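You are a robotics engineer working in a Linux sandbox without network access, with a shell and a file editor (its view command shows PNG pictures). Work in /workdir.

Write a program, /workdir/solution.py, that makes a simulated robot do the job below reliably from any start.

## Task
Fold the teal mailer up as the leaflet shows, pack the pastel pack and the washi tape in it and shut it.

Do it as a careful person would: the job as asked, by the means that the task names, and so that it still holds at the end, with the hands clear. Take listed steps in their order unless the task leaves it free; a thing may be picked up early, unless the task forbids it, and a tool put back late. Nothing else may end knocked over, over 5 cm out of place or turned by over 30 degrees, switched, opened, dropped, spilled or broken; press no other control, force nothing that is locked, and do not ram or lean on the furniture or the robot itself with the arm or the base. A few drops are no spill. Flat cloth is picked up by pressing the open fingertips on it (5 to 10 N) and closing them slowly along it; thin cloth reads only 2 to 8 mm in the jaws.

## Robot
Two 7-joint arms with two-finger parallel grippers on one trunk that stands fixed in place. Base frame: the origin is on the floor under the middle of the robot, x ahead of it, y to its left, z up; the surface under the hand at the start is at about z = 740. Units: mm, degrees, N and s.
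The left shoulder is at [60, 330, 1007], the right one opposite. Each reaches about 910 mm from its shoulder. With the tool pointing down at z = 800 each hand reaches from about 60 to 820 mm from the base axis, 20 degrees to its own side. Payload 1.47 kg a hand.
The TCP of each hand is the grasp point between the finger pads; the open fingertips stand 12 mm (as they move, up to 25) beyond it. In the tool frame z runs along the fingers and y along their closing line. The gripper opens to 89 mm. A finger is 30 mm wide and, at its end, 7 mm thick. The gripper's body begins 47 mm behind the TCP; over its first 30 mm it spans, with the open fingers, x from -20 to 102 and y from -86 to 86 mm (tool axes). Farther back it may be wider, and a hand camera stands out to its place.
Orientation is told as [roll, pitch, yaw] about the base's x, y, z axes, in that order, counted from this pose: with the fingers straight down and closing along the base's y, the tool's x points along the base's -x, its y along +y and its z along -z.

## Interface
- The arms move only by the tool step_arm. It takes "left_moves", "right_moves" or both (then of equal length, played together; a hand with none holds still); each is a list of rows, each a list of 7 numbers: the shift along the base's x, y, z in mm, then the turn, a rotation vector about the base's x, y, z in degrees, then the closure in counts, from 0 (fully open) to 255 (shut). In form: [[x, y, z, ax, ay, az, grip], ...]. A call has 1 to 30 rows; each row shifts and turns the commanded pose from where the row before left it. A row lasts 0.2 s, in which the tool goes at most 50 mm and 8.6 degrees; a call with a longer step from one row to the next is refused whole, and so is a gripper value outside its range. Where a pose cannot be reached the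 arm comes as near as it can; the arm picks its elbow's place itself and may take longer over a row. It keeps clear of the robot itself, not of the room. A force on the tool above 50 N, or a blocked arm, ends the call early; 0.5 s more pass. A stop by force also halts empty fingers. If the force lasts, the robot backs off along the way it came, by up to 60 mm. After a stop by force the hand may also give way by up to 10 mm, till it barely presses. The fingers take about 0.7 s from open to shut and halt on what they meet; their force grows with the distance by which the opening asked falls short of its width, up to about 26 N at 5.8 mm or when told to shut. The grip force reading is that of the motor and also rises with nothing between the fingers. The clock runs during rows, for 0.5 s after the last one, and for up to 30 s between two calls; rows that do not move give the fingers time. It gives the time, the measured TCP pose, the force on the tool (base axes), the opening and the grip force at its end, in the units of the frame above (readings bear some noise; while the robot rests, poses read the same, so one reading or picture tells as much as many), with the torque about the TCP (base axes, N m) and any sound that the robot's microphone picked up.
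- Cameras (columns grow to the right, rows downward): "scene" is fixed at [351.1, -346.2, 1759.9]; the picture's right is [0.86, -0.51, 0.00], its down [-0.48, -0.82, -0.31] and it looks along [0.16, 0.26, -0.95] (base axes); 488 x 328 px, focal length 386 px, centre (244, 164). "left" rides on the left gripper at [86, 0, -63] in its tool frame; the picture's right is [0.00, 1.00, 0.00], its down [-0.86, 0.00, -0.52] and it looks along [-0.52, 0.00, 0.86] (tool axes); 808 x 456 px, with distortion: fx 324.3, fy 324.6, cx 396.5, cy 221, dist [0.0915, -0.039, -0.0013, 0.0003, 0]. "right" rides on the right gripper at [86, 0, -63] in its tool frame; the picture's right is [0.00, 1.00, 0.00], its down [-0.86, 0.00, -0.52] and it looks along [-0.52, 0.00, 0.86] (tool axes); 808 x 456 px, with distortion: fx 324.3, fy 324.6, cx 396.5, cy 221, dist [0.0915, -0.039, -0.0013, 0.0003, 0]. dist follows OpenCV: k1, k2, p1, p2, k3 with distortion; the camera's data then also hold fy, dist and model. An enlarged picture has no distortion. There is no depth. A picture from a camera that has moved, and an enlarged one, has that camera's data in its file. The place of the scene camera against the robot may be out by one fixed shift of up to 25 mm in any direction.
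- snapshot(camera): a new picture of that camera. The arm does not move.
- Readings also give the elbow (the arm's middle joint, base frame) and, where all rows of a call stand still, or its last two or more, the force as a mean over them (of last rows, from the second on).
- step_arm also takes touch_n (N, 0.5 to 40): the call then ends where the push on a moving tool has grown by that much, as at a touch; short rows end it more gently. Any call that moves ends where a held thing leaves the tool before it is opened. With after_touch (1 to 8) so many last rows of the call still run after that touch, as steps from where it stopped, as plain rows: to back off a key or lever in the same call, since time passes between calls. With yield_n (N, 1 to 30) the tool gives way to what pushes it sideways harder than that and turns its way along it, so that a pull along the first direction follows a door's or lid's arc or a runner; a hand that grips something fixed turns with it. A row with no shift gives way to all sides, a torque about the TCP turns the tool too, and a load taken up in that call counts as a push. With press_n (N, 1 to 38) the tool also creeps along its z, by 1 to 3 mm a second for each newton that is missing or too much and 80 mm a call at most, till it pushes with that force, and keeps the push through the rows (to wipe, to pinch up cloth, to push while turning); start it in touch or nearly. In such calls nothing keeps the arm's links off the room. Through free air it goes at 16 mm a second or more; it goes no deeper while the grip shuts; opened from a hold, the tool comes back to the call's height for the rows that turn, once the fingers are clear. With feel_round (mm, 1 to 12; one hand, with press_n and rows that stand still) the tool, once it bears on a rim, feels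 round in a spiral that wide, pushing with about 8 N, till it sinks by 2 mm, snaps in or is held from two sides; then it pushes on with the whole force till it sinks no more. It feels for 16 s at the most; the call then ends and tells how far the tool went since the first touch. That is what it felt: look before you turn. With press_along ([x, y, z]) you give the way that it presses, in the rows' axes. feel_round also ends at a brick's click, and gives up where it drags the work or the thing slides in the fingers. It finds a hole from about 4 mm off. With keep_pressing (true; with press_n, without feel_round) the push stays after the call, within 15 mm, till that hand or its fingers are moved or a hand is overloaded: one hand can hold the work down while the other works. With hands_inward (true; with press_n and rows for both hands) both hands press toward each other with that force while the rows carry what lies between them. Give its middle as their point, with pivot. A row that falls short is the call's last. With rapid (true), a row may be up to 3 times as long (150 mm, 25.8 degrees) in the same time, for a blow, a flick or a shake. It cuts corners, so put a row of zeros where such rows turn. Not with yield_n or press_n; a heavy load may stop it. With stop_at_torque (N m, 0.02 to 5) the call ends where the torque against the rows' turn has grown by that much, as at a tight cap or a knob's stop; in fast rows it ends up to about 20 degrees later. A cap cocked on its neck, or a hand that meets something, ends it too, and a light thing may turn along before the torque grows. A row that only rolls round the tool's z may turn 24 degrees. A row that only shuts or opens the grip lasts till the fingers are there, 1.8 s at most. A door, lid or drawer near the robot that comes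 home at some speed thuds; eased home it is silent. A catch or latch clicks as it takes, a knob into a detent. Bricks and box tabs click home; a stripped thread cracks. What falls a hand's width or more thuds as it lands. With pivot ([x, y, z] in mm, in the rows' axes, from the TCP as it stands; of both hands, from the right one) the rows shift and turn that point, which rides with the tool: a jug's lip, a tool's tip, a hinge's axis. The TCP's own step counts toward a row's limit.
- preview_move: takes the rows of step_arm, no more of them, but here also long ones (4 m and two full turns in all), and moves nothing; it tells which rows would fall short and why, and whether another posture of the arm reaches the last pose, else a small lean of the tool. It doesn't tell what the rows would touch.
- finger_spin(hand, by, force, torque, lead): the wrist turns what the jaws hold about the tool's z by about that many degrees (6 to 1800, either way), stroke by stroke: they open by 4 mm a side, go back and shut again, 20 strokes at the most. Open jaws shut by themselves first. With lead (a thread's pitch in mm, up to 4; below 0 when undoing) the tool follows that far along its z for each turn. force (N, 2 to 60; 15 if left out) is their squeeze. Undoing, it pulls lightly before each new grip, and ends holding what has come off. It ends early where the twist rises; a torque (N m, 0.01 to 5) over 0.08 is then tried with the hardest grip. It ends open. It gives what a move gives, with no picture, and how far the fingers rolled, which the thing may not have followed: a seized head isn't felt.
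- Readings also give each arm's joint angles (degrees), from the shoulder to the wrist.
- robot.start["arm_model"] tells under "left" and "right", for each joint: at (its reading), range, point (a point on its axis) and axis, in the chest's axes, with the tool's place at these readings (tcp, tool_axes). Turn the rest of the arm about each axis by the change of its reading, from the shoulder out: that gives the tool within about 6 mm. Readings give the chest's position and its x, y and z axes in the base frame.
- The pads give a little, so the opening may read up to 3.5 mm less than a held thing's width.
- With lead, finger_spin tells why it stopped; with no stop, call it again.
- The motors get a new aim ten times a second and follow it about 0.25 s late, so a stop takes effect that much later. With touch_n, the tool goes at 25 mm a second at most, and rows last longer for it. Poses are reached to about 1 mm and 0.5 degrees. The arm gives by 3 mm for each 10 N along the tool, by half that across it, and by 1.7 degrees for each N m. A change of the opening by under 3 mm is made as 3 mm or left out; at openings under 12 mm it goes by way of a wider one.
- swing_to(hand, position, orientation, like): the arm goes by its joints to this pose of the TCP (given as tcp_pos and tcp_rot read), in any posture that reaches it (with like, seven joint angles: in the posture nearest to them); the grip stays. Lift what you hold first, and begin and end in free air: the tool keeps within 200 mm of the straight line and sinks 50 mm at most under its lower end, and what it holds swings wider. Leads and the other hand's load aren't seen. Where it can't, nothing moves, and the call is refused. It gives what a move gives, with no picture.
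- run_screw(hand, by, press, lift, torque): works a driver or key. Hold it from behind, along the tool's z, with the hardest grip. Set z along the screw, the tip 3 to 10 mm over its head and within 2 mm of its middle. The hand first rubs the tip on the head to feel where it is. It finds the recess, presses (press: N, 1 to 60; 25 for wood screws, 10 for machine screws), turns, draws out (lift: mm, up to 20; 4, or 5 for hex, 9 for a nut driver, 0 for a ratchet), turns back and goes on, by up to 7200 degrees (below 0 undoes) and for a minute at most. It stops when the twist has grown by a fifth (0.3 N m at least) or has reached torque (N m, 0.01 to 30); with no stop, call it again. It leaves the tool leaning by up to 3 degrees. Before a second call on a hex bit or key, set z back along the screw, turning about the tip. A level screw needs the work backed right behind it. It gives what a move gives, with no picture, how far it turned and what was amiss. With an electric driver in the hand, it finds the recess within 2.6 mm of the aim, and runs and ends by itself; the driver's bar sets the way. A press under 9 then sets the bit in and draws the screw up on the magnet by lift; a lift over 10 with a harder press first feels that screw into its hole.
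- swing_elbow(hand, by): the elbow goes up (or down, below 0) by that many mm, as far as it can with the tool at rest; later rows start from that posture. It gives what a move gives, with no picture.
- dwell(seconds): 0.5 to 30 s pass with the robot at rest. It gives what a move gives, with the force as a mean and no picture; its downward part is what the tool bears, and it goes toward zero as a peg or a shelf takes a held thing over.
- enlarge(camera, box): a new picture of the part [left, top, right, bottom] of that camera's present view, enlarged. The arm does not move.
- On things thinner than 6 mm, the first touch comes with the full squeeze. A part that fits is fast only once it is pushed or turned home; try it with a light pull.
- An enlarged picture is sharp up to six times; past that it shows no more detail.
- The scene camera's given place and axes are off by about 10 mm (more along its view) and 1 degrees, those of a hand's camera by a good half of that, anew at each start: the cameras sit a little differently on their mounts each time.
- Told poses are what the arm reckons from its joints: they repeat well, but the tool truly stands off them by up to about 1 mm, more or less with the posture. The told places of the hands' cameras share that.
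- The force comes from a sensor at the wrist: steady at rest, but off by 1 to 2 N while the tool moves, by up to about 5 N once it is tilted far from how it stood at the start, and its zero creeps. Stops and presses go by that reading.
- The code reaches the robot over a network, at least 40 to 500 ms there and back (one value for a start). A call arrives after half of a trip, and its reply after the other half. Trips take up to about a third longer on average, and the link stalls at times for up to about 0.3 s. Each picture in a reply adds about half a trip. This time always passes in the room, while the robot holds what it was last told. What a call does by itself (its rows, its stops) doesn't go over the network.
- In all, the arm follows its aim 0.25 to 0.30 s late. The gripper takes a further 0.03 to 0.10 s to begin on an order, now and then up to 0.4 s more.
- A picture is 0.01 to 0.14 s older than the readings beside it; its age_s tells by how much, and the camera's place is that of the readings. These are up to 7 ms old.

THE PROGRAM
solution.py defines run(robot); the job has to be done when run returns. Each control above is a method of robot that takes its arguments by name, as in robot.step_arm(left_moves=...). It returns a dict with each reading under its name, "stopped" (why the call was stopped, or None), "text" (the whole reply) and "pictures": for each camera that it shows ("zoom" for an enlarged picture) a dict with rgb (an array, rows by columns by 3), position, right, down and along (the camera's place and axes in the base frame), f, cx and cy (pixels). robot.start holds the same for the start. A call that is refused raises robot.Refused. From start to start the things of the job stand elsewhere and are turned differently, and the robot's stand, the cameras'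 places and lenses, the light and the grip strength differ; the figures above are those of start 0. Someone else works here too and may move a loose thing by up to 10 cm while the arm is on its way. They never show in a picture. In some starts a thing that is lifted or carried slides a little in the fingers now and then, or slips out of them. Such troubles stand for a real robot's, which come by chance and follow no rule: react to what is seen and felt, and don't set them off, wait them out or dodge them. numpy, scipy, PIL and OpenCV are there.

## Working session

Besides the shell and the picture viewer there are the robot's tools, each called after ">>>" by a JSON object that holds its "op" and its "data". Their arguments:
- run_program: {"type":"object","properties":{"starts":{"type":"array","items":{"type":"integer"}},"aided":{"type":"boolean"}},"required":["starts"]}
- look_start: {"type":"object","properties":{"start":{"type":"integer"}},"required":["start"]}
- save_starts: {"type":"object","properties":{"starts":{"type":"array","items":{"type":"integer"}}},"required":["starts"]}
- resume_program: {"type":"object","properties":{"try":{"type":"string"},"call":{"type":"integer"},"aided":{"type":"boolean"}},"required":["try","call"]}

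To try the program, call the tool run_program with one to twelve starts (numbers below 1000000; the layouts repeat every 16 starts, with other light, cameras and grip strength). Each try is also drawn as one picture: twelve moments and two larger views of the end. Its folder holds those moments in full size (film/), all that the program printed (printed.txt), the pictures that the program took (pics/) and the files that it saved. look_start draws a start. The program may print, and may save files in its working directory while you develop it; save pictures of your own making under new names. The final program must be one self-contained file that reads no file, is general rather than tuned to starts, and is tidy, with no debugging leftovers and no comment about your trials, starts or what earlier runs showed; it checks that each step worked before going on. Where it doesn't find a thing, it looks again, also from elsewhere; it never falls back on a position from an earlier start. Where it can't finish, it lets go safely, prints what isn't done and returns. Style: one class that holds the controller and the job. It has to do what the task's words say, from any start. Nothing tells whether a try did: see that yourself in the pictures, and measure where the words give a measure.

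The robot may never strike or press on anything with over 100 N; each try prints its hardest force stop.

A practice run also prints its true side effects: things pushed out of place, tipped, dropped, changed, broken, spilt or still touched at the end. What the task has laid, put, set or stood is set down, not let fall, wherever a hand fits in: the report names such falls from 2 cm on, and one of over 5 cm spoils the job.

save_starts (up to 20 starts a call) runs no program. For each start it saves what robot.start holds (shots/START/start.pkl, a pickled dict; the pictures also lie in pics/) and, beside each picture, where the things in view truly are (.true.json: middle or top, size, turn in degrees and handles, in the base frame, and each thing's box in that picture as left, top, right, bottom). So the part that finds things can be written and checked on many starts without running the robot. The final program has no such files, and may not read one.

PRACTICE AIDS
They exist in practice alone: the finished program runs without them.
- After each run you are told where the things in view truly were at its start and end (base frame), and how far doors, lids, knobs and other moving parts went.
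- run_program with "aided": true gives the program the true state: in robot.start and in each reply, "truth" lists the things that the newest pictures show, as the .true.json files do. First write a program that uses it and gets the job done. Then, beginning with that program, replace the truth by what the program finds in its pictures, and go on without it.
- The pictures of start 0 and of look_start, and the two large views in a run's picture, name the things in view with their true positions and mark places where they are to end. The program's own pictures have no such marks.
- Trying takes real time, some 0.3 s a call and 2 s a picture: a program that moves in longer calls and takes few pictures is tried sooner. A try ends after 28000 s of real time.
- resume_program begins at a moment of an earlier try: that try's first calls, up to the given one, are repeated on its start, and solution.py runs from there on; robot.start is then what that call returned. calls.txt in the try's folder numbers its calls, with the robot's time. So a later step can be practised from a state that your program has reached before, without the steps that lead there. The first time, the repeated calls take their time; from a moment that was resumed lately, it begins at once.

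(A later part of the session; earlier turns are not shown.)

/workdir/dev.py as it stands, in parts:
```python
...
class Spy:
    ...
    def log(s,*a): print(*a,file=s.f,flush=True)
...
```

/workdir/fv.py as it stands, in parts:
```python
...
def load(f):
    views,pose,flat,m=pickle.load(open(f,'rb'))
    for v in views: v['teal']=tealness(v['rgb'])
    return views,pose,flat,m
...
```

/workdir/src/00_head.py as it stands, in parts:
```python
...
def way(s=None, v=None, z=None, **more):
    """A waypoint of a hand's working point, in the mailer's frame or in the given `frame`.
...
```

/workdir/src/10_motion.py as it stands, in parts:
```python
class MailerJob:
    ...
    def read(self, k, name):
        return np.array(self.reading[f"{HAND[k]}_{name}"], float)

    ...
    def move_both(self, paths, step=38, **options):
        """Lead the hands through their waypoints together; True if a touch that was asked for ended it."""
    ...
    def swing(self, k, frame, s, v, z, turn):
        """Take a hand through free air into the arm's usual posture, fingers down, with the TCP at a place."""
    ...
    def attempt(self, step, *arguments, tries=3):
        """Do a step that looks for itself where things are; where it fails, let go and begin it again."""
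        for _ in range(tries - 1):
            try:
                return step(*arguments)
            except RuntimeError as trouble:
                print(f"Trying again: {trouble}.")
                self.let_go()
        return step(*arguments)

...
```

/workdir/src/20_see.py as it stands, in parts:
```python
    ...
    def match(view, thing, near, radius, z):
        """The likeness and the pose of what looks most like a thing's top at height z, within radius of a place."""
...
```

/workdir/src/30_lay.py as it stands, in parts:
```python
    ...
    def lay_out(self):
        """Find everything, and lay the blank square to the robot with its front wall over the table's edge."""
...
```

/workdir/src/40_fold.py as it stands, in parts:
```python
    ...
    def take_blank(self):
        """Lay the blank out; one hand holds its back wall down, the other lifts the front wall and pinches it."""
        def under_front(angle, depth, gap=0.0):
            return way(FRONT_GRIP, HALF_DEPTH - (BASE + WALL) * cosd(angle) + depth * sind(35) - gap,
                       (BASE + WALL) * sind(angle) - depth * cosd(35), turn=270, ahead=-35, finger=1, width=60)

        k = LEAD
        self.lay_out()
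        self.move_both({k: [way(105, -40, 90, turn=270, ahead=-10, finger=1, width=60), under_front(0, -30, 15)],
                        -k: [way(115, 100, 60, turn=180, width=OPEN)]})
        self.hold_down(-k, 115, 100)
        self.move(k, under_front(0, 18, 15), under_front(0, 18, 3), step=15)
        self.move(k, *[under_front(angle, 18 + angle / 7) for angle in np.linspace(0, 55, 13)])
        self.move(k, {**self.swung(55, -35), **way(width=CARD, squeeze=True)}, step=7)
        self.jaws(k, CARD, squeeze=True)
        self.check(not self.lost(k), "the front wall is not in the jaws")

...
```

```bash
cd /workdir && cat src/50_pack.py src/60_shut.py src/90_run.py; cat build.sh nt.sh; cat dev.py
```

```text
    # ------------------------------------------------------------------ packing

    def hand_for(self, thing):
        return -1 if self.things[thing][1] > WORK_Y else 1

    def find_thing(self, thing):
        """Look for the pack or the tape all over the table."""
        for v, s in ((430, 170), (380, 300), (520, 330), (400, 420)):
            for k in HAND:
                self.move(k, way(z=320, frame=ROBOT))
            self.things[thing] = self.spot(self.overview(v, s), thing)
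            if self.things[thing] is not None:
                return
        raise RuntimeError(f"the {thing} is not to be seen")

    def over(self, k, thing, pose, z, **more):
        """A waypoint over a thing's grip, with the jaws across it."""
        turn = 30 if thing == TAPE else (85 - k * pose[2]) % 180 + 5
        shift = -GRIP_SHIFT[thing]
        return way(shift * sind(turn), shift * cosd(turn), z, frame=(pose[0], pose[1], SQUARE), turn=turn, **more)

    def pick(self, thing):
        """Take a thing from the table, looking at it till the fingers go down; the hand that holds it."""
        width = SIZE[thing][0]
        for _ in range(6):
            if self.things[thing] is None:
                self.find_thing(thing)
            k, planned = self.hand_for(thing), self.things[thing]
            if np.linalg.norm(self.tip(k)[:2] - planned[:2]) > 45:
                self.move(k, way(z=max(self.height(k), 130), frame=ROBOT),
                          self.over(k, thing, planned, 130, width=OPEN))
            blocked = self.move(k, self.over(k, thing, planned, 45, width=OPEN), touch_n=12)
            self.check(not blocked, f"there is no room for the hand at the {thing}")
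            pose = self.things[thing] = self.spot([self.look(k)], thing, planned, 30)
            if pose is None:
                self.move(k, way(z=240, frame=ROBOT))
                self.things[thing] = self.spot([self.look(k)], thing, planned, 220)
            if pose is None or np.linalg.norm(pose[:2] - planned[:2]) > 12:
                continue
            self.move(k, self.over(k, thing, pose, 28, width=width + 22))
            if self.feel_down(k, 8, push=5) is None:
                self.jaws(k, width, squeeze=True)
                if abs(self.opening(k) - width + 1.5) < 5:
                    self.things[thing] = None
                    return k, pose
                self.jaws(k, OPEN)
            self.move(k, way(z=45, frame=ROBOT))
        raise RuntimeError(f"the {thing} cannot be taken")

    def set_down(self, k, thing, floor=0.0):
        """Lower a held thing till it bears and let it go; False, still holding it, if it bears too high."""
        z = self.feel_down(k, floor - 3, step=4)
        if z is not None and z > floor + 15:
            return False
        self.jaws(k, SIZE[thing][0] + 7)
        return True

    def set_aside(self, thing, k, spots):
        """Move a thing to the first of the spots that has the table under it."""
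        while spots and (self.things[thing] is None or abs(spots[0][1]) > abs(self.things[thing][1])):
            beyond = (spots[0][0], spots[0][1] - 25 * k, SQUARE)
            self.move(k, way(z=130, frame=ROBOT), way(0, 0, 130, turn=45, width=0, frame=beyond),
                      way(z=30, frame=ROBOT))
            z = self.feel_down(k, -8)
            self.move(k, way(z=60, frame=ROBOT))
            if z is not None and z > -4:
                break
            spots = [spot for spot in spots if abs(spot[1]) < abs(spots[0][1]) - 15]
        self.check(spots, f"there is no room for the {thing}")
        k, pose = self.pick(thing)
        spot = vec(*spots[0][:2], pose[2])
        self.move(k, way(z=16, frame=ROBOT), self.over(k, thing, spot, 16), step=20)
        self.check(self.set_down(k, thing), f"the {thing} cannot be set down")
        self.move(k, way(z=130, frame=ROBOT))
        self.things[thing] = spot

    def pack_things(self):
        """The pack goes in near the middle, where the hand fits, and is pushed aside to make room for the tape."""
        k = LEAD
        for _ in range(7):
            view = self.find_box(k)
            pack, tape = (self.packed(thing, view) for thing in SIZE)
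            if pack is not None and tape is None and abs(pack[0]) < 43:
                self.push_pack(k, *pack)
                continue
            self.move(k, way(260, -30))
            if pack is None:
                k = self.put_in(PACK, 13 * LEAD, 3)
            elif tape is None:
                k = self.put_in(TAPE, -17 * np.sign(pack[0]), -10)
            else:
                return
        raise RuntimeError("the pack and the tape are not both seen in the mailer")

    def packed(self, thing, view):
        """Where a thing lies on the floor of the box, in the mailer's frame, or None."""
        pose = self.spot([view], thing, self.box, 100, CARD + HEIGHT)
        if pose is None:
            return None
        place = seen_from(self.box, (*pose[:2], 0))[:2]
        return place if np.all(abs(place) < (80, 50)) else None

    def push_pack(self, k, u, v):
        """Push the pack from its place toward the nearer side wall, leaving room there for the lid's wing."""
        side = k * np.sign(u)
        self.move(k, way(k * u - 42 * side, min(v - 4, -2), 100, turn=0, width=0), way(z=30))
        if self.feel_down(k, 8, push=4) is None:
            self.move(k, way(14 * side), step=8)
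            self.move(k, way(6 * side))
        self.move(k, way(z=100))

    def put_in(self, thing, u, v):
        """Carry a thing low over the table, lift it over a side wall and set it down inside; the hand that did."""
        k, _ = self.pick(thing)
        hand_v = v - GRIP_SHIFT[thing]
        aside = max(k * seen_from(self.box, self.tip(k))[0], 275)
        self.move(k, way(z=16, frame=ROBOT), way(aside), way(275, hand_v, turn=0), way(245), way(235, hand_v, 84),
                  way(k * u), step=25)
        held = self.spot([self.look(k)], thing, self.tip(k), 30, self.height(k) + HEIGHT - 3)
        if held is not None:
            slid = seen_from(self.box, (*held[:2], 0))[1] - v
            if abs(slid) > 5:
                self.move(k, way(v=min(hand_v - slid + 2 * np.sign(slid), 0)))
        if not self.set_down(k, thing, CARD):
            self.move(k, way(z=100), way(275), way(z=30))
            raise RuntimeError(f"the {thing} does not go in")
        self.move(k, way(z=100))
        return k

    # ------------------------------------------------------------------ shutting

    def fold_lid_flaps(self):
        k = LEAD
        self.find_box(k)
        self.move(k, way(260, -30))
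        self.swing(k, self.box, 260, -30, 280, 270)
        self.swing(-k, self.box, 260, -30, 280, 270)
        self.move(k, way(190, 20, 220, turn=270, out=45, width=50), way(150, HALF_DEPTH, 211), way(70, HALF_DEPTH, 131))
        self.jaws(k, CARD, squeeze=True)
        self.check(1 < self.opening(k) < 7, "the lid is not in the jaws")
        self.fold_tuck(-k)
        self.fold_wing(-k)
        self.move(-k, way(190, -70, 150, turn=270, out=8))
        self.hold_front(-k, 55)
        self.jaws(k, 50)
        self.move(k, way(150, HALF_DEPTH, 211))
        self.fold_wing(k)
        self.release_front(-k)
        self.move(-k, way(260, -30, 230))

    def fold_tuck(self, k):
        """Crease the tuck flap less than square: its spring against the front wall will hold the lid shut."""
        def sweep(angle):
            return way(20, HALF_DEPTH - 44 * sind(angle) + 6.5 * np.clip(3 * cosd(angle), -1, 1),
                       183.5 + 44 * cosd(angle) + CARD / 2 * sind(angle))

        spring = self.crease(k, [way(150, 0, 275, turn=270, width=0), way(20, 90, 275), way(20, 85, 227)], sweep, 135)
        self.move(k, way(180, 0, 240))
        self.check(spring > 0.7, "the tuck flap is not felt")

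    def fold_wing(self, k):
        def sweep(angle):
            return way(87.5 + 40 * cosd(angle) + 5 * sind(angle),
                       HALF_DEPTH - 6 * cosd(angle) - 40 * sind(angle) + 16 * np.clip(2 * cosd(angle), -1, 1), 118)

        entry = [way(190, 95, 170, turn=180, out=60, width=0), way(170, 95, 118), way(128, 95, 118)]
        spring = self.crease(k, entry, sweep, 155)
        self.move(k, way(s=190, z=150))
        self.check(spring > 0.7, "a wing of the lid is not felt")

    def shut_lid(self):
        """One hand lowers the lid; the other stops the box from sliding, then guides the tuck flap inside."""
        guide, lid = LEAD, -LEAD

        def on_lid(angle):
            return way(0, HALF_DEPTH + 15 - 60 * cosd(angle) + CARD / 2 * sind(angle),
                       64 + 60 * sind(angle) + CARD / 2 * cosd(angle))

        self.find_box(guide)
        self.move(guide, way(190, -70, 280, turn=60, width=0))
        self.move(lid, way(150, 0, 230, turn=200, width=50), way(0, 100, 230, turn=180))
        self.check(not self.move(lid, way(0, 95, 124), touch_n=8), "the hand does not get behind the lid")
        self.move(guide, way(130, -100, 150, turn=90, ahead=-20), way(0, -95, 70, ahead=-40),
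                  way(0, -85, 14, ahead=-48), way(0, -67, 14))
        self.move(lid, *[on_lid(angle) for angle in np.linspace(90, 35, 8)])
        self.move(guide, way(0, -110, 30), way(0, -110, 97))
        self.move(lid, on_lid(29))
        self.move(guide, way(0, -85, 97), way(0, -53, 93), step=8)
        self.move(lid, *[on_lid(angle) for angle in np.linspace(29, 17, 4)])
        self.move(guide, way(0, -100, 100), way(130, -100, 150, ahead=-20))
        self.move(lid, *[on_lid(angle) for angle in (12, 6, 0, -5)], touch_n=15)
        self.wait(3)
        self.move(lid, way(z=110), step=10)
        self.wait(3)
        self.move(lid, way(v=-30), way(z=85))
        z = self.feel_down(lid, 55, push=1.5)
        self.move(lid, way(z=200), way(200))
        self.check(z is not None and z < 69, "the lid does not stay shut")

    # ------------------------------------------------------------------ the job

    def run(self):
        steps = [("lay the mailer out", self.take_blank, 3), ("fold the box", self.fold_box, 1),
                 ("pack the things", self.pack_things, 5), ("fold the lid's flaps", self.fold_lid_flaps, 2),
                 ("shut the lid", self.shut_lid, 3)]
        for done, (_, step, tries) in enumerate(steps):
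            try:
                self.attempt(step, tries=tries)
            except (RuntimeError, self.robot.Refused) as trouble:
                self.let_go()
                print(f"Giving up: {trouble}. Not done: {', '.join(name for name, *_ in steps[done:])}.")
                return
        print("The mailer is folded, packed and shut.")


def run(robot):
    MailerJob(robot).run()
#!/bin/bash
# build.sh final | dev | <experiment file>
cd /workdir
if [ "$1" = final ]; then cat src/*.py > solution.py
elif [ "$1" = dev ]; then { cat src/[0-8]*.py dev.py; printf 'def run(robot):\n    dev(robot).run()\n'; } > solution.py
else cat src/[0-8]*.py dev.py "$1" > solution.py; fi
python -m py_compile solution.py && wc -l solution.py
#!/bin/bash
# nt.sh RUN : events, worst fit errors and weakest signals of each start of a batch
cd /workdir
for d in runs/$1*; do python - $d <<'P'
import sys,re,numpy as np
L=open(sys.argv[1]+'/log.txt').read().split('\n')
fit=[np.array(re.findall(r'\[([^]]*)\]',l)[-1].split(),float) for l in L if 'note fit' in l and 'None' not in l]
print(sys.argv[1][5:],'fit',abs(np.array(fit)).max(0) if fit else None,'none',sum('note fit None' in l for l in L),
 'ear',max([float(l.split()[-1]) for l in L if 'note ear' in l],default=None),'flaps',[l.split()[-1] for l in L if 'note crease' in l][-3:],
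 'drags',sum('roll_side' in l and 'jaws' in l for l in L),'calls',sum(l[:1].isdigit() for l in L))
for l in L:
    if ('#' in l and 'heard: click' not in l) or 'LET GO' in l or 'REFUSED' in l: print('   ',re.sub(r' q[-0-9,]*','',l)[:200])
P
done
import sys, pickle
np.set_printoptions(precision=1,suppress=True,linewidth=250)
class Spy:
    """logs every call with the truth, if there is one"""
    def __init__(s,robot):
        s.r=robot; s.start=robot.start; s.Refused=robot.Refused; s.n=0; s.T={}; s.A={}; s.f=open('log.txt','w'); s.job=None; s.t=0; s.fine=1.9; s.eat(robot.start); s.P={}
    def eat(s,r):
        for t in r.get('truth',[]) or []: s.T[t['name'].replace('teal mailer ','')]=t
    def log(s,*a): print(*a,file=s.f,flush=True)
    def __getattr__(s,name):
        def call(**kw):
            fr=sys._getframe(1); st=[]
            while fr:
                if fr.f_code.co_name not in('play','move','move_both','<listcomp>','<dictcomp>','<module>','run','_run_code','run_path','_run_module_code','_run_module_as_main','look'): st.append((fr.f_code.co_name,fr.f_lineno))
                fr=fr.f_back
            s.n+=1; tag='<'.join(f'{a}:{b}' if i<2 else a for i,(a,b) in enumerate(st[:2]))
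            try: r=getattr(s.r,name)(**kw)
            except Exception as e: s.log(s.n,tag,'REFUSED',e); raise
            s.eat(r); j=s.job; s.t=r.get('time_s',s.t)
            if name=='snapshot': return r
            o=[s.n,'t%.0f'%s.t,tag]
            fr=j.box if j.box is not None else ROBOT; old=j.reading; j.reading=r
            for k in HAND:
                if HAND[k]+'_moves' in kw or kw.get('hand')==HAND[k] or np.linalg.norm(j.force(k))>6:
                    p=seen_from(fr,j.tip(k))*(k,1,1); F=j.force(k)@turned((0,0,fr[2]))*(k,1,1); q=j.read(k,'joint angles')
                    o+=[HAND[k][0].upper(),'%.0f,%.0f,%.0f'%tuple(p),'F%.1f,%.1f,%.1f'%tuple(F),'w%.1f'%j.opening(k),'q%d,%d,%d,%d'%(q[0],q[2],q[5],q[6])]
            j.reading=old
            if 'teal mailer' in s.T:
                m=s.T['teal mailer']; d=seen_from(fr,m['centre']); o+=['| d%.0f,%.0f,%.0f'%(d[0],d[1],wrap(m['yaw']-fr[2]))+(' tilt%d'%m['tilt'] if m['tilt']>2 else '')]
                for k,t in sorted(s.T.items()):
                    if 'now' in t and abs(t["now"]-s.A.get(k,0))>s.fine: s.A[k]=t['now']; o.append(''.join(w[0] for w in k.split())+'=%.0f'%t['now'])
                for k in (PACK,TAPE):
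                    if k in s.T:
                        t=s.T[k]; c=np.array(t['centre']+[t['yaw'],t['tilt']])
                        if k not in s.P or abs(c-s.P[k]).max()>2.5: s.P[k]=c; o.append(k.split()[1]+'@%.0f,%.0f,%.0f'%tuple(seen_from(fr,c[:3]))+'/%.0f/%.0f'%(wrap(c[3]-fr[2]),c[4]))
            o+=['#'+l[:110] for l in r['text'].split('\n') if not l.startswith(('left_','right_','chest','time_s','stops so far')) and 'joints allow' not in l and 'as much as was asked' not in l]
            s.log(*o); return r
        return call
class Dev(MailerJob):
    def note(self,*a): self.robot.log('   note',*a)
    def fit_mailer(self,views,pose,raised=False,calibrate=False):
        p=super().fit_mailer(views,pose,raised,calibrate); m=self.robot.T.get('teal mailer')
        self.note('fit',p,'err',None if p is None or m is None else p-(*m['centre'][:2],m['yaw']))
        if raised or p is None: pickle.dump(([{a:b for a,b in v.items() if a!='teal'} for v in views],pose,raised,m),open('fit%03d.pkl'%self.robot.n,'wb'))
        return p
    def match(self,view,thing,*a):
        r=super().match(view,thing,*a); self.note('likeness',thing,round(r[0],2)); return r
    def crease(self,*a):
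        r=super().crease(*a); self.note('crease',round(r,2)); return r
    def teal_at(self,*a):
        r=super().teal_at(*a); self.note('ear',round(float(r),2)); return r
    def packed(self,thing,view):
        r=super().packed(thing,view); self.note(thing,r); return r
    def let_go(self):
        self.note('LET GO',sys.exc_info()[1]); super().let_go()
    def state(self): return dict(box=None if self.box is None else self.box.tolist(),edge=self.edge,things={k:None if v is None else v.tolist() for k,v in self.things.items()},mount={k:v.tolist() for k,v in self.mount.items()},grip=self.grip,yaw={k:float(self.goal[k][3]) for k in HAND})
    def restore(self,st):
        self.box=np.array(st['box']); self.edge=st['edge']; self.things={k:None if v is None else np.array(v) for k,v in st['things'].items()}; self.mount={k:np.array(v) for k,v in st['mount'].items()}; self.grip=st['grip']
        for k in HAND: self.goal[k][3]=st['yaw'][k]; self.settle(k)
def marked(name):
    def step(self,*a,**k):
        with open('states.txt','a') as f: print(self.robot.n,name,a,'|',repr(self.state()).replace('np.float64',''),file=f)
        return getattr(MailerJob,name)(self,*a,**k)
    setattr(Dev,name,step)
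for _n in('fold_box','raise_side','roll_side','pack_things','fold_lid_flaps','shut_lid','fold_ear','put_in','push_pack'): marked(_n)
def dev(robot):
    s=Spy(robot)
    if 'left_tcp_pos' not in robot.start: s.start=robot.dwell(seconds=.5)
    s.job=Dev(s); return s.job
```

```bash
cd /workdir && grep -n -E "^(58|59|60|63|66|68|71|74|75) " runs/068_start79/log.txt | cut -c1-900; grep -n "take_blank" runs/068_start7[2478]/log.txt | cut -c1-500 | head -30
```

```text
54:58 t106 slide_blank:609<lay_out:550 L 161,-79,-1 F-0.2,0.1,0.2 w0.0 q50,-38,60,-82 R 161,77,0 F2.0,0.7,3.4 w0.0 q50,-12,22,-51 | d-1,1,-0
55:59 t111 slide_blank:610<lay_out:550 L -151,-158,-1 F-0.8,0.4,2.2 w0.0 q121,-77,35,0 R -12,162,0 F1.1,1.2,2.7 w0.0 q31,-14,31,-170 | d65,2,90
56:60 t113 slide_blank:612<lay_out:550 L 163,-82,170 F-0.2,-0.1,0.2 w0.0 q151,-123,69,5 R 163,82,170 F0.2,-0.6,-0.3 w0.0 q31,-15,57,-164 | d0,4,-1
58:63 t119 push_to_edge:631<lay_out:547 L 172,92,9 F-0.0,-0.2,0.3 w0.0 q74,-53,46,-6 R 172,91,9 F-0.2,0.1,-0.1 w0.0 q34,-20,32,6 | d1,2,0
61:66 t124 push_to_edge:635<lay_out:547 L 161,89,-1 F1.1,0.4,1.9 w0.0 q75,-52,45,-6 R 160,89,0 F1.0,0.4,2.0 w0.0 q35,-19,31,7 | d1,2,0
63:68 t128 push_to_edge:638<lay_out:547 L 163,83,169 F-0.2,-0.1,-0.1 w0.0 q108,-87,60,10 R 164,81,170 F-0.0,-0.3,-0.2 w0.0 q39,-22,57,18 | d2,1,0
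65:71 t132 take_blank:735<attempt:349 L 65,-157,25 F-0.1,-0.0,-0.2 w60.4 q173,-79,35,123 R 115,100,59 F-0.2,-0.3,-0.1 w88.9 q39,-18,38,16 | d1,1,0
68:74 t136 take_blank:738<attempt:349 L 65,-117,-15 F-0.1,-0.1,-0.1 w60.4 q159,-69,30,111 R 113,100,1 F-3.0,1.3,18.4 w90.1 q36,-14,28,12 | d1,1,0
69:75 t139 take_blank:739<attempt:349 L 65,-72,96 F0.4,-2.0,-0.4 w60.4 q158,-92,43,105 R 113,101,1 F-3.0,2.4,17.6 w90.1 q37,-14,29,12 | d1,14,-1 tilt35 bw=35 fw=5 #left hand out of reach, approached as far as the arm can: row 10 (row 10: the arm would meet the robot's body;
runs/068_start72/log.txt:52:58 t123 take_blank:735<attempt:349 L 65,-157,25 F-0.1,-0.2,0.2 w59.8 q-10,101,18,138 R 116,100,60 F-0.1,0.1,0.1 w88.9 q84,-66,48,-7 | d-0,-0,0
runs/068_start72/log.txt:53:59 t124 hold_down:770<take_blank:737 R 116,101,17 F-0.1,0.0,0.2 w88.9 q79,-58,44,-11 | d-0,-0,0
runs/068_start72/log.txt:54:60 t126 hold_down:772<take_blank:737 R 114,100,0 F-3.6,1.8,19.5 w89.6 q76,-55,41,-13 | d-0,-0,0
runs/068_start72/log.txt:55:61 t127 take_blank:738<attempt:349 L 64,-118,-15 F-0.1,-0.4,-0.1 w59.8 q-33,118,4,131 R 114,100,0 F-4.2,0.1,21.0 w89.6 q76,-55,41,-14 | d-0,-0,0
runs/068_start72/log.txt:56:62 t131 take_blank:739<attempt:349 L 65,-31,132 F0.7,-2.1,-0.2 w60.5 q-24,81,25,119 R 116,101,-1 F-2.6,2.9,18.4 w90.6 q76,-55,41,-13 | d2,27,-2 tilt52 bw=52 fw=5
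runs/068_start72/log.txt:57:63 t132 take_blank:740<attempt:349 L 64,-8,101 F-3.3,2.3,-0.1 w3.1 q-20,82,25,121 R 116,101,-1 F-1.9,1.9,18.9 w90.6 q76,-55,41,-13 | d2,27,-1 tilt53 fw=2
runs/068_start72/log.txt:58:64 t133 jaws:312<take_blank:741 L 64,-9,101 F-3.4,2.3,0.2 w3.1 q-20,82,25,122 R 116,101,-1 F-2.0,2.3,18.7 w90.6 q76,-55,41,-13 | d2,27,-1 tilt53
runs/068_start74/log.txt:44:48 t98 take_blank:735<attempt:349 L 65,-157,24 F-0.3,-0.0,-0.1 w60.1 q156,-74,13,126 R 115,100,59 F0.1,-0.5,0.0 w88.8 q66,-51,48,-3 | d1,0,0
runs/068_start74/log.txt:45:49 t99 hold_down:770<take_blank:737 R 114,101,16 F-0.0,-0.1,0.2 w88.8 q63,-47,45,-7 | d1,0,0
runs/068_start74/log.txt:46:50 t101 hold_down:772<take_blank:737 R 113,100,0 F-3.0,0.1,18.5 w89.8 q62,-44,42,-9 | d1,0,0
runs/068_start74/log.txt:47:51 t103 take_blank:738<attempt:349 L 65,-117,-14 F-0.5,0.2,-0.1 w60.1 q131,-56,0,118 R 113,100,0 F-3.2,-0.4,19.4 w89.8 q62,-44,42,-9 | d1,0,0
runs/068_start74/log.txt:48:52 t106 take_blank:739<attempt:349 L 65,-31,132 F-0.7,-1.4,-1.0 w60.4 q142,-92,22,110 R 113,100,0 F-3.0,0.4,18.9 w90.1 q62,-44,42,-8 | d1,26,-1 tilt53 bw=53 fw=5
runs/068_start74/log.txt:49:53 t108 take_blank:740<attempt:349 L 64,-8,101 F-3.4,2.8,0.0 w3.3 q146,-92,21,113 R 113,100,0 F-3.1,0.3,18.6 w90.1 q62,-44,42,-8 | d1,26,-1 tilt54 fw=1
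runs/068_start74/log.txt:50:54 t108 jaws:312<take_blank:741 L 64,-8,101 F-3.6,2.8,0.0 w3.3 q146,-92,21,113 R 113,100,0 F-2.9,0.1,19.0 w90.1 q62,-44,42,-8 | d1,26,-1 tilt54
runs/068_start77/log.txt:59:70 t160 take_blank:735<attempt:349 L 66,-157,25 F-0.0,0.2,-0.2 w60.0 q157,-75,16,123 R 117,100,60 F-0.1,-0.1,0.0 w88.8 q45,-27,43,8 | d-0,1,0
runs/068_start77/log.txt:60:71 t161 hold_down:770<take_blank:737 R 117,100,18 F0.1,-0.0,0.1 w88.8 q43,-25,38,5 | d-0,1,0
runs/068_start77/log.txt:61:72 t163 hold_down:772<take_blank:737 R 115,100,0 F-2.2,0.6,16.9 w89.6 q42,-23,34,4 | d-0,1,0
runs/068_start77/log.txt:62:73 t165 take_blank:738<attempt:349 L 65,-118,-14 F-0.5,-0.1,-0.2 w60.4 q133,-57,1,115 R 115,100,0 F-2.2,0.2,17.0 w89.6 q42,-23,35,4 | d-0,1,0
runs/068_start77/log.txt:63:74 t168 take_blank:739<attempt:349 L 65,-31,132 F-0.9,-1.6,-0.7 w60.4 q141,-92,24,108 R 115,100,0 F-2.3,1.1,16.5 w90.0 q42,-23,35,4 | d-0,27,-1 tilt53 bw=53 fw=5
runs/068_start77/log.txt:64:75 t170 take_blank:740<attempt:349 L 64,-8,101 F-3.4,2.5,-0.2 w3.2 q146,-91,23,111 R 115,100,0 F-2.4,0.8,16.9 w90.0 q42,-23,35,4 | d1,27,0 tilt54 fw=1
runs/068_start77/log.txt:65:76 t171 jaws:312<take_blank:741 L 64,-9,101 F-3.3,2.5,-0.1 w3.2 q146,-91,23,111 R 115,100,0 F-2.4,0.6,16.9 w90.4 q42,-23,35,4 | d1,27,0 tilt54
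runs/068_start78/log.txt:44:48 t90 take_blank:735<attempt:349 L 66,-157,24 F-1.3,-0.0,0.3 w60.5 q153,-76,8,144 R 115,100,59 F0.1,-0.2,-0.1 w88.7 q36,-18,42,12 | d-0,-0,0
runs/068_start78/log.txt:45:49 t91 hold_down:770<take_blank:737 R 115,101,17 F0.3,-0.1,0.2 w88.7 q36,-18,37,9 | d-0,-0,0
runs/068_start78/log.txt:46:50 t92 hold_down:772<take_blank:737 R 113,100,1 F-2.9,1.7,15.9 w89.6 q35,-16,33,8 | d-0,-0,0
runs/068_start78/log.txt:47:51 t94 take_blank:738<attempt:349 L 65,-117,-15 F-1.6,0.1,0.9 w60.5 q129,-59,-2,142 R 113,100,1 F-2.8,1.5,16.6 w89.6 q35,-16,33,8 | d-0,-0,0
runs/068_start78/log.txt:48:52 t97 take_blank:739<attempt:349 L 65,-31,132 F-1.0,-1.4,0.6 w60.8 q143,-94,17,127 R 113,101,0 F-2.5,2.5,15.3 w90.0 q35,-16,33,8 | d1,27,-1 tilt53 bw=52 fw=5
runs/068_start78/log.txt:49:53 t99 take_blank:740<attempt:349 L 65,-8,101 F-4.9,2.5,0.5 w3.2 q148,-94,16,130 R 113,100,0 F-2.8,2.2,15.5 w90.4 q35,-16,33,8 | d1,27,-1 tilt54 fw=2
runs/068_start78/log.txt:50:54 t100 jaws:312<take_blank:741 L 65,-8,101 F-5.0,2.5,0.8 w3.2 q148,-94,16,130 R 113,100,0 F-2.6,1.9,15.7 w90.4 q35,-16,33,8 | d1,27,-1 tilt54
```

```bash
cd /workdir && grep -h "out of reach" runs/068_start79/log.txt | cut -c1-600; grep -n "row 10" -r runs/068_start79/*.txt | cut -c1-700 | head -3; python - <<'P'
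import glob,re
for d in sorted(glob.glob('runs/0[56]*_start*')):
    try: L=open(d+'/log.txt').read().split('\n')
    except: continue
    tb=[l for l in L if re.match(r'\d+ t\d+ take_blank',l)]
    if not tb: continue
    e=None
    try:
        e=re.search(r"'edge': ([0-9.]+)",open(d+'/states.txt').read()).group(1)[:5]
    except: pass
    print(d[5:],e,[re.search(r' L .*? q([-0-9,]+)',l).group(1)+('!' if 'out of reach' in l else '') for l in tb][:8])
P
```

```text
75 t139 take_blank:739<attempt:349 L 65,-72,96 F0.4,-2.0,-0.4 w60.4 q158,-92,43,105 R 113,101,1 F-3.0,2.4,17.6 w90.1 q37,-14,29,12 | d1,14,-1 tilt35 bw=35 fw=5 #left hand out of reach, approached as far as the arm can: row 10 (row 10: the arm would meet the robot's body;
   note LET GO a pose is out of reach
runs/068_start79/log.txt:69:75 t139 take_blank:739<attempt:349 L 65,-72,96 F0.4,-2.0,-0.4 w60.4 q158,-92,43,105 R 113,101,1 F-3.0,2.4,17.6 w90.1 q37,-14,29,12 | d1,14,-1 tilt35 bw=35 fw=5 #left hand out of reach, approached as far as the arm can: row 10 (row 10: the arm would meet the robot's body;
060_start51 None ['155,-75,11,129', '131,-56,-1,123', '142,-92,21,114', '147,-92,20,116']
060_start67 None ['156,-74,14,125', '132,-56,1,116', '141,-92,23,110', '146,-91,23,112']
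060_start70 None ['157,-75,16,122', '134,-57,3,112', '141,-92,25,107', '146,-91,24,109']
060_start76 None ['-10,100,16,143', '-34,117,2,138', '-23,79,23,123', '-18,80,22,127']
062_start64 None ['-11,97,13,158', '-35,115,1,152', '-21,77,20,133', '-17,78,20,135']
062_start65 None ['171,-78,25,130', '148,-62,6,126', '155,-98,26,116', '159,-97,26,118']
062_start66 None ['-12,92,12,175', '-36,111,0,169', '-20,75,20,137', '-16,76,20,139']
062_start68 None ['136,-78,3,173', '114,-62,-5,171', '126,-85,15,140', '132,-88,13,142']
062_start71 None ['171,-78,29,126', '147,-61,5,128', '154,-98,25,117', '159,-97,26,119']
062_start73 None ['-10,101,19,138', '-33,118,5,131', '-24,81,25,119', '-20,83,25,121']
065_start75 None ['-10,89,10,175', '-37,110,-1,170', '-19,72,18,137', '-14,73,18,139', '154,-75,9,136', '130,-57,-2,132', '142,-93,18,121', '147,-93,18,123']
068_start69 None ['-12,92,12,175', '-36,110,0,171', '-20,75,20,137', '-16,76,20,139']
068_start72 None ['-10,101,18,138', '-33,118,4,131', '-24,81,25,119', '-20,82,25,121']
068_start74 None ['156,-74,13,126', '131,-56,0,118', '142,-92,22,110', '146,-92,21,113']
068_start77 None ['157,-75,16,123', '133,-57,1,115', '141,-92,24,108', '146,-91,23,111']
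068_start78 None ['153,-76,8,144', '129,-59,-2,142', '143,-94,17,127', '148,-94,16,130']
068_start79 None ['173,-79,35,123', '159,-69,30,111', '158,-92,43,105!', '-12,92,12,175', '-36,111,0,171', '-20,75,20,137', '-16,76,20,139']
```

```bash
cd /workdir && python - <<'P'
import pickle,glob
s=pickle.load(open(sorted(glob.glob('shots/*/start.pkl'))[0],'rb'))
for j in s['arm_model']['left']['joints'] if isinstance(s['arm_model']['left'],dict) and 'joints' in s['arm_model']['left'] else s['arm_model']['left']: print(j)
P
for r in 068_start79 068_start72 068_start74 062_start65 062_start68; do echo $r; grep -E "push_to_edge|take_blank|raise_front" runs/$r/log.txt | sed -E 's/ R .*//; s/ F[-0-9.,]*//' | tail -22 | cut -c1-120; done; ls runs/068_start79; sed -n 70,76p runs/068_start79/calls.txt | cut -c1-400
```

```text
at
range
point
axis
slides
tcp
tool_axes
068_start79
111 t199 take_blank:735<attempt:349 L 65,-157,24 w60.0 q-12,92,12,175
112 t200 hold_down:770<take_blank:737
113 t202 hold_down:772<take_blank:737
114 t203 take_blank:738<attempt:349 L 66,-117,-15 w60.0 q-36,111,0,171
115 t207 take_blank:739<attempt:349 L 65,-31,132 w60.4 q-20,75,20,137
116 t208 take_blank:740<attempt:349 L 65,-8,101 w3.0 q-16,76,20,139
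117 t209 jaws:312<take_blank:741 L 65,-8,101 w3.0 q-16,76,20,139
118 t211 raise_front_and_back:747<fold_box:694 L 66,41,122 w3.0 q-60,100,49,128
119 t212 raise_front_and_back:750<fold_box:694 L 66,41,122 w3.0 q-60,101,49,128
120 t213 raise_front_and_back:750<fold_box:694 L 65,42,121 w3.0 q-61,101,49,128
121 t214 raise_front_and_back:750<fold_box:694 L 66,42,121 w3.0 q-61,101,49,127
122 t214 raise_front_and_back:750<fold_box:694 L 66,43,121 w3.0 q-61,101,49,127
123 t215 raise_front_and_back:750<fold_box:694 L 66,43,121 w3.0 q-61,101,49,127
124 t217 raise_front_and_back:751<fold_box:694 L 65,47,122 w2.7 q-62,102,48,128
125 t220 raise_front_and_back:752<fold_box:694 L 66,146,100 w2.7 q-111,128,77,101 | d-2,111,0 tilt126 bw=126 fw=-28
126 t224 wait:315<raise_front_and_back:753 L 66,146,99 w2.7 q-111,128,77,101 | d-2,111,0 tilt126
127 t227 raise_front_and_back:754<fold_box:694 L 64,43,121 w2.7 q-27,78,19,133 | d-0,56,0 tilt78 bw=78 fw=-23 low=-3
128 t230 raise_front_and_back:756<fold_box:694 L 64,-78,4 w2.7 q-59,111,34,125 | d-0,-15,0 bw=58 fw=88 low=0
129 t232 raise_front_and_back:759<fold_box:694 L 65,-61,3 w2.7 q-85,124,43,107 | d-0,2,0
130 t234 raise_front_and_back:760<fold_box:694 L 64,-61,2 w2.7 q-119,139,89,98 | d-0,2,0 fw=120
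131 t238 wait:315<raise_front_and_back:761 | d-0,2,0
132 t239 raise_front_and_back:762<fold_box:694 L 65,-61,3 w2.7 q-73,119,29,114 | d-1,1,0 fw=79
068_start72
54 t114 push_to_edge:637<lay_out:547 L 160,79,0 w0.0 q44,-16,31,20
55 t116 push_to_edge:638<lay_out:547 L 163,82,170 w0.0 q45,-19,57,26
58 t123 take_blank:735<attempt:349 L 65,-157,25 w59.8 q-10,101,18,138
59 t124 hold_down:770<take_blank:737
60 t126 hold_down:772<take_blank:737
61 t127 take_blank:738<attempt:349 L 64,-118,-15 w59.8 q-33,118,4,131
62 t131 take_blank:739<attempt:349 L 65,-31,132 w60.5 q-24,81,25,119
63 t132 take_blank:740<attempt:349 L 64,-8,101 w3.1 q-20,82,25,121
64 t133 jaws:312<take_blank:741 L 64,-9,101 w3.1 q-20,82,25,122
65 t136 raise_front_and_back:747<fold_box:694 L 63,42,122 w3.1 q-55,91,53,112
66 t136 raise_front_and_back:750<fold_box:694 L 63,42,123 w3.1 q-55,91,53,112
67 t137 raise_front_and_back:750<fold_box:694 L 63,43,123 w3.1 q-55,91,53,112
68 t138 raise_front_and_back:750<fold_box:694 L 63,43,123 w3.1 q-56,91,53,112
69 t141 raise_front_and_back:751<fold_box:694 L 64,46,123 w2.8 q-55,91,52,112
70 t144 raise_front_and_back:752<fold_box:694 L 66,144,95 w2.8 q-109,123,79,99 | d1,104,0 tilt131 bw=130 fw=-32
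71 t148 wait:315<raise_front_and_back:753 L 66,144,95 w2.8 q-109,123,79,99 | d-0,104,0 tilt131
72 t151 raise_front_and_back:754<fold_box:694 L 64,43,124 w3.1 q-29,82,23,119 | d1,52,0 tilt82 bw=81 fw=-27 low=-2
73 t154 raise_front_and_back:756<fold_box:694 L 64,-78,3 w2.8 q-50,101,40,113 | d1,-17,0 bw=60 fw=88 low=0
74 t156 raise_front_and_back:759<fold_box:694 L 64,-61,2 w2.8 q-78,116,46,102 | d2,-0,0
75 t158 raise_front_and_back:760<fold_box:694 L 65,-61,3 w2.8 q-115,133,91,96 | d1,-0,0 fw=121
76 t162 wait:315<raise_front_and_back:761 | d1,-0,0
77 t164 raise_front_and_back:762<fold_box:694 L 65,-61,3 w2.8 q-66,112,33,106 | d1,-0,0 bw=63 fw=80
068_start74
45 t94 push_to_edge:638<lay_out:547 L 164,82,170 w0.0 q78,-60,62,10
48 t98 take_blank:735<attempt:349 L 65,-157,24 w60.1 q156,-74,13,126
49 t99 hold_down:770<take_blank:737
50 t101 hold_down:772<take_blank:737
51 t103 take_blank:738<attempt:349 L 65,-117,-14 w60.1 q131,-56,0,118
52 t106 take_blank:739<attempt:349 L 65,-31,132 w60.4 q142,-92,22,110
53 t108 take_blank:740<attempt:349 L 64,-8,101 w3.3 q146,-92,21,113
54 t108 jaws:312<take_blank:741 L 64,-8,101 w3.3 q146,-92,21,113
55 t111 raise_front_and_back:747<fold_box:694 L 65,42,121 w3.3 q107,-79,56,103
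56 t112 raise_front_and_back:750<fold_box:694 L 65,43,121 w3.3 q107,-79,56,103
57 t112 raise_front_and_back:750<fold_box:694 L 65,43,121 w3.3 q107,-79,56,103
58 t113 raise_front_and_back:750<fold_box:694 L 65,43,121 w3.3 q107,-78,56,103
59 t114 raise_front_and_back:750<fold_box:694 L 65,44,121 w3.3 q107,-78,56,103
60 t116 raise_front_and_back:751<fold_box:694
61 t119 raise_front_and_back:752<fold_box:694 L 66,143,95 w2.6 q59,-53,85,98 | d-1,104,0 tilt129 bw=129 fw=-31
62 t123 wait:315<raise_front_and_back:753 L 66,144,95 w2.6 q59,-53,85,98 | d-1,104,0 tilt130
63 t126 raise_front_and_back:754<fold_box:694 L 65,43,122 w3.3 q136,-90,21,110 | d-0,54,0 tilt80 bw=80 fw=-25 low=-2
64 t130 raise_front_and_back:756<fold_box:694 L 64,-78,3 w2.6 q116,-72,45,104 | d1,-16,0 bw=59 fw=88 low=0
65 t131 raise_front_and_back:759<fold_box:694 L 65,-60,3 w2.6 q103,-65,48,99 | d1,1,0
66 t132 raise_front_and_back:760<fold_box:694 L 65,-61,3 w2.6 q64,-46,91,96 | d1,2,0 fw=120
67 t136 wait:315<raise_front_and_back:761 | d1,2,0
68 t138 raise_front_and_back:762<fold_box:694 L 65,-60,3 w2.6 q114,-69,34,103 | d-0,2,0 bw=61 fw=79
062_start65
47 t89 take_blank:730<attempt:349 L 65,-157,25 w60.0 q171,-78,25,130
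48 t90 hold_down:765<take_blank:732
49 t92 hold_down:767<take_blank:732
50 t94 take_blank:733<attempt:349 L 65,-118,-14 w60.0 q148,-62,6,126
51 t97 take_blank:734<attempt:349 L 65,-31,132 w60.4 q155,-98,26,116
52 t99 take_blank:735<attempt:349 L 64,-9,101 w3.1 q159,-97,26,118
53 t100 jaws:312<take_blank:736 L 65,-9,101 w3.1 q159,-97,26,118
54 t102 raise_front_and_back:742<fold_box:693 L 65,42,122 w3.1 q124,-90,54,108
55 t103 raise_front_and_back:745<fold_box:693 L 65,42,122 w3.1 q125,-90,54,108
56 t104 raise_front_and_back:745<fold_box:693 L 65,42,121 w3.1 q124,-89,54,108
57 t104 raise_front_and_back:745<fold_box:693 L 65,42,121 w3.1 q124,-89,54,108
58 t105 raise_front_and_back:745<fold_box:693 L 65,43,121 w3.1 q124,-89,54,108
59 t106 raise_front_and_back:745<fold_box:693 L 64,43,121 w3.1 q124,-89,54,108
60 t109 raise_front_and_back:746<fold_box:693 L 65,47,121 w2.9 q124,-89,53,109
61 t111 raise_front_and_back:747<fold_box:693 L 67,143,95 w2.9 q71,-57,79,98 | d-1,104,0 tilt130 bw=129 fw=-32
62 t116 wait:315<raise_front_and_back:748 L 67,143,95 w2.9 q71,-57,79,98 | d-1,103,0 tilt130
63 t119 raise_front_and_back:749<fold_box:693 L 65,43,122 w3.1 q150,-97,23,116 | d1,52,0 tilt80 bw=80 fw=-26
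64 t122 raise_front_and_back:751<fold_box:693 L 64,-79,4 w2.9 q131,-80,41,111 | d2,-16,0 bw=60 fw=88
65 t124 raise_front_and_back:754<fold_box:693 L 65,-61,3 w2.9 q102,-64,47,101 | d1,-0,0
66 t125 raise_front_and_back:755<fold_box:693 L 65,-60,3 w3.1 q63,-45,91,96 | d1,2,0 fw=121
67 t129 wait:315<raise_front_and_back:756 | d2,2,0
68 t131 raise_front_and_back:757<fold_box:693 L 65,-61,3 w2.9 q114,-68,33,104 | d1,-0,0 fw=79
062_start68
44 t88 push_to_edge:639<lay_out:549 L 163,82,170 w0.0 q47,-29,63,14
47 t93 take_blank:730<attempt:349 L 65,-158,25 w60.5 q136,-78,3,173
48 t94 hold_down:765<take_blank:732
49 t96 hold_down:767<take_blank:732
50 t97 take_blank:733<attempt:349 L 64,-118,-14 w60.5 q114,-62,-5,171
51 t101 take_blank:734<attempt:349 L 65,-32,132 w60.5 q126,-85,15,140
52 t102 take_blank:735<attempt:349 L 64,-9,101 w3.1 q132,-88,13,142
53 t103 jaws:312<take_blank:736 L 64,-9,101 w3.1 q132,-88,13,142
54 t106 raise_front_and_back:742<fold_box:693 L 63,42,122 w3.1 q82,-54,54,110
55 t106 raise_front_and_back:745<fold_box:693 L 63,42,122 w3.1 q82,-54,54,110
56 t108 raise_front_and_back:745<fold_box:693 L 63,43,122 w3.1 q82,-54,54,110
57 t108 raise_front_and_back:745<fold_box:693 L 63,43,122 w3.1 q82,-54,54,110
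58 t109 raise_front_and_back:745<fold_box:693 L 63,43,122 w3.1 q82,-54,54,110
59 t112 raise_front_and_back:746<fold_box:693 L 65,46,122 w2.9 q82,-54,53,111
60 t114 raise_front_and_back:747<fold_box:693 L 65,145,101 w2.9 q41,-38,90,105 | d-1,109,0 tilt126 bw=126 fw=-29
61 t119 wait:315<raise_front_and_back:748 L 66,142,95 w2.9 q41,-37,90,105 | d-2,101,0 tilt131 bw=130 fw=-33
62 t122 raise_front_and_back:749<fold_box:693 L 64,43,123 w2.9 q119,-80,15,128 | d-1,54,0 tilt79 bw=79 fw=-25 low=-2
63 t125 raise_front_and_back:751<fold_box:693 L 64,-79,3 w2.9 q92,-52,41,109 | d-1,-17,0 bw=59 fw=88 low=0
64 t126 raise_front_and_back:754<fold_box:693 L 64,-61,3 w2.9 q92,-52,42,109 | d-1,1,0
65 t128 raise_front_and_back:755<fold_box:693 L 65,-61,3 w2.9 q58,-37,87,99 | d-1,1,0 fw=120
66 t132 wait:315<raise_front_and_back:756 | d-1,1,0
67 t134 raise_front_and_back:757<fold_box:693 L 65,-61,2 w2.9 q103,-58,28,117 | d-2,-0,0 bw=62 fw=80
calls.txt
film
film.png
fit223.pkl
fit237.pkl
fit244.pkl
fit259.pkl
fit262.pkl
fit294.pkl
log.txt
pics
printed.txt
solution.py
states.txt
70 127.8 s snapshot
71 131.8 s step_arm
72 132.8 s step_arm
73 134.4 s step_arm
74 136.0 s step_arm
75 138.8 s step_arm
76 139.8 s step_arm
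```

```bash
cd /workdir && python - <<'P'
import pickle,glob
s=pickle.load(open(sorted(glob.glob('shots/*/start.pkl'))[0],'rb'))
m=s['arm_model']['left']
for k in m: print(k,m[k])
P
for r in runs/06[0258]_*; do echo -n "$r "; grep -m1 -o "'edge': [a-z.0-9(]*" $r/states.txt; done; grep -m1 "fold_box" runs/068_start79/states.txt | cut -c1-600
```

```text
at [40.04, -9.46, -12.55, 121.59, -2.21, 67.68, -151.47]
range [[-175.0, 175.0], [-116.0, 118.0], [-175.0, 175.0], [-3.0, 181.0], [-175.0, 175.0], [-95.0, 178.0], [-175.0, 175.0]]
point [[60.0, 330.0, 0.0], [60.0, 330.0, 0.0], [23.1, 361.0, 289.0], [69.2, 337.2, 297.4], [374.9, 174.6, 238.9], [374.9, 174.6, 238.9], [441.7, 138.4, 141.8]]
axis [[0.0, 0.0, -1.0], [0.6433, 0.7656, 0.0], [0.1258, -0.1057, -0.9864], [0.4638, 0.8852, -0.0357], [-0.8129, 0.4412, 0.3801], [0.4771, 0.8789, 0.0], [0.0003, -0.0002, 1.0]]
slides [False, False, False, False, False, False, False]
tcp [441.6, 138.4, -8.0]
tool_axes [[-1.0, -0.0006, 0.0003], [-0.0005, 1.0, 0.0002], [-0.0003, 0.0002, -1.0]]
runs/060_start51 'edge': (349.5428401254498
runs/060_start67 'edge': (349.9137175170528
runs/060_start70 'edge': (349.75693379144235
runs/060_start76 'edge': (300.10007516467545
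runs/062_start64 'edge': (299.65693385703594
runs/062_start65 'edge': (300.1
runs/062_start66 'edge': (299.99954901446614
runs/062_start68 'edge': (400.02919790414484
runs/062_start71 'edge': (300.4
runs/062_start73 'edge': (299.75693405381645
runs/065_start75 'edge': (350.05693405381646
runs/068_start69 'edge': (300.2566341849814
runs/068_start72 'edge': (300.2998496708782
runs/068_start74 'edge': (349.6570090215968
runs/068_start77 'edge': (350.2722624728733
runs/068_start78 'edge': (350.24299097840316
runs/068_start79 'edge': (299.0706523591331
117 fold_box () | {'box': [396.0706523591331, -44.04210386254392, -90.0], 'edge': (299.0706523591331), 'things': {'pastel pack': [544.0547892601015, 272.20037629160134, -3.127942036835241], 'washi tape': [466.9933440143461, -397.4690080947073, 0.810485551459381]}, 'mount': {-1: [0.4206400254931718, -0.620143831359212, 9.960282841162963, -0.4057847358488756, 0.4737520221584505, 0.5248592645897175], 1: [-0.8408304229070251, -1.263667341617556, 0.8592265515227986, -0.025470304990247716, 0.04090589150770208, 0.06591854338668449]}, 'grip': {-1: {'width': 2.5, 'squeeze': True, 'finger': 0, 'deep': 3
```

```bash
cd /workdir && cp -r src src_bak068 && python - <<'P'
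import re
p='src/40_fold.py'; s=open(p).read()
s=s.replace("""        self.lay_out()
        self.move_both({k: [way(105""","""        self.lay_out()
        self.swing(k, self.box, 165, 80, 200, 180)
        self.move_both({k: [way(105""")
open(p,'w').write(s)
p='src/10_motion.py'; s=open(p).read()
s=s.replace("""            except RuntimeError as trouble:
                print(f"Trying again""","""            except (RuntimeError, self.robot.Refused) as trouble:
                print(f"Trying again""")
open(p,'w').write(s)
P
diff -r src src_bak068; ./build.sh dev
```

```text
diff -r src/10_motion.py src_bak068/10_motion.py
167c167
<             except (RuntimeError, self.robot.Refused) as trouble:
---
>             except RuntimeError as trouble:
diff -r src/40_fold.py src_bak068/40_fold.py
47d46
<         self.swing(k, self.box, 165, 80, 200, 180)
1155 solution.py
```

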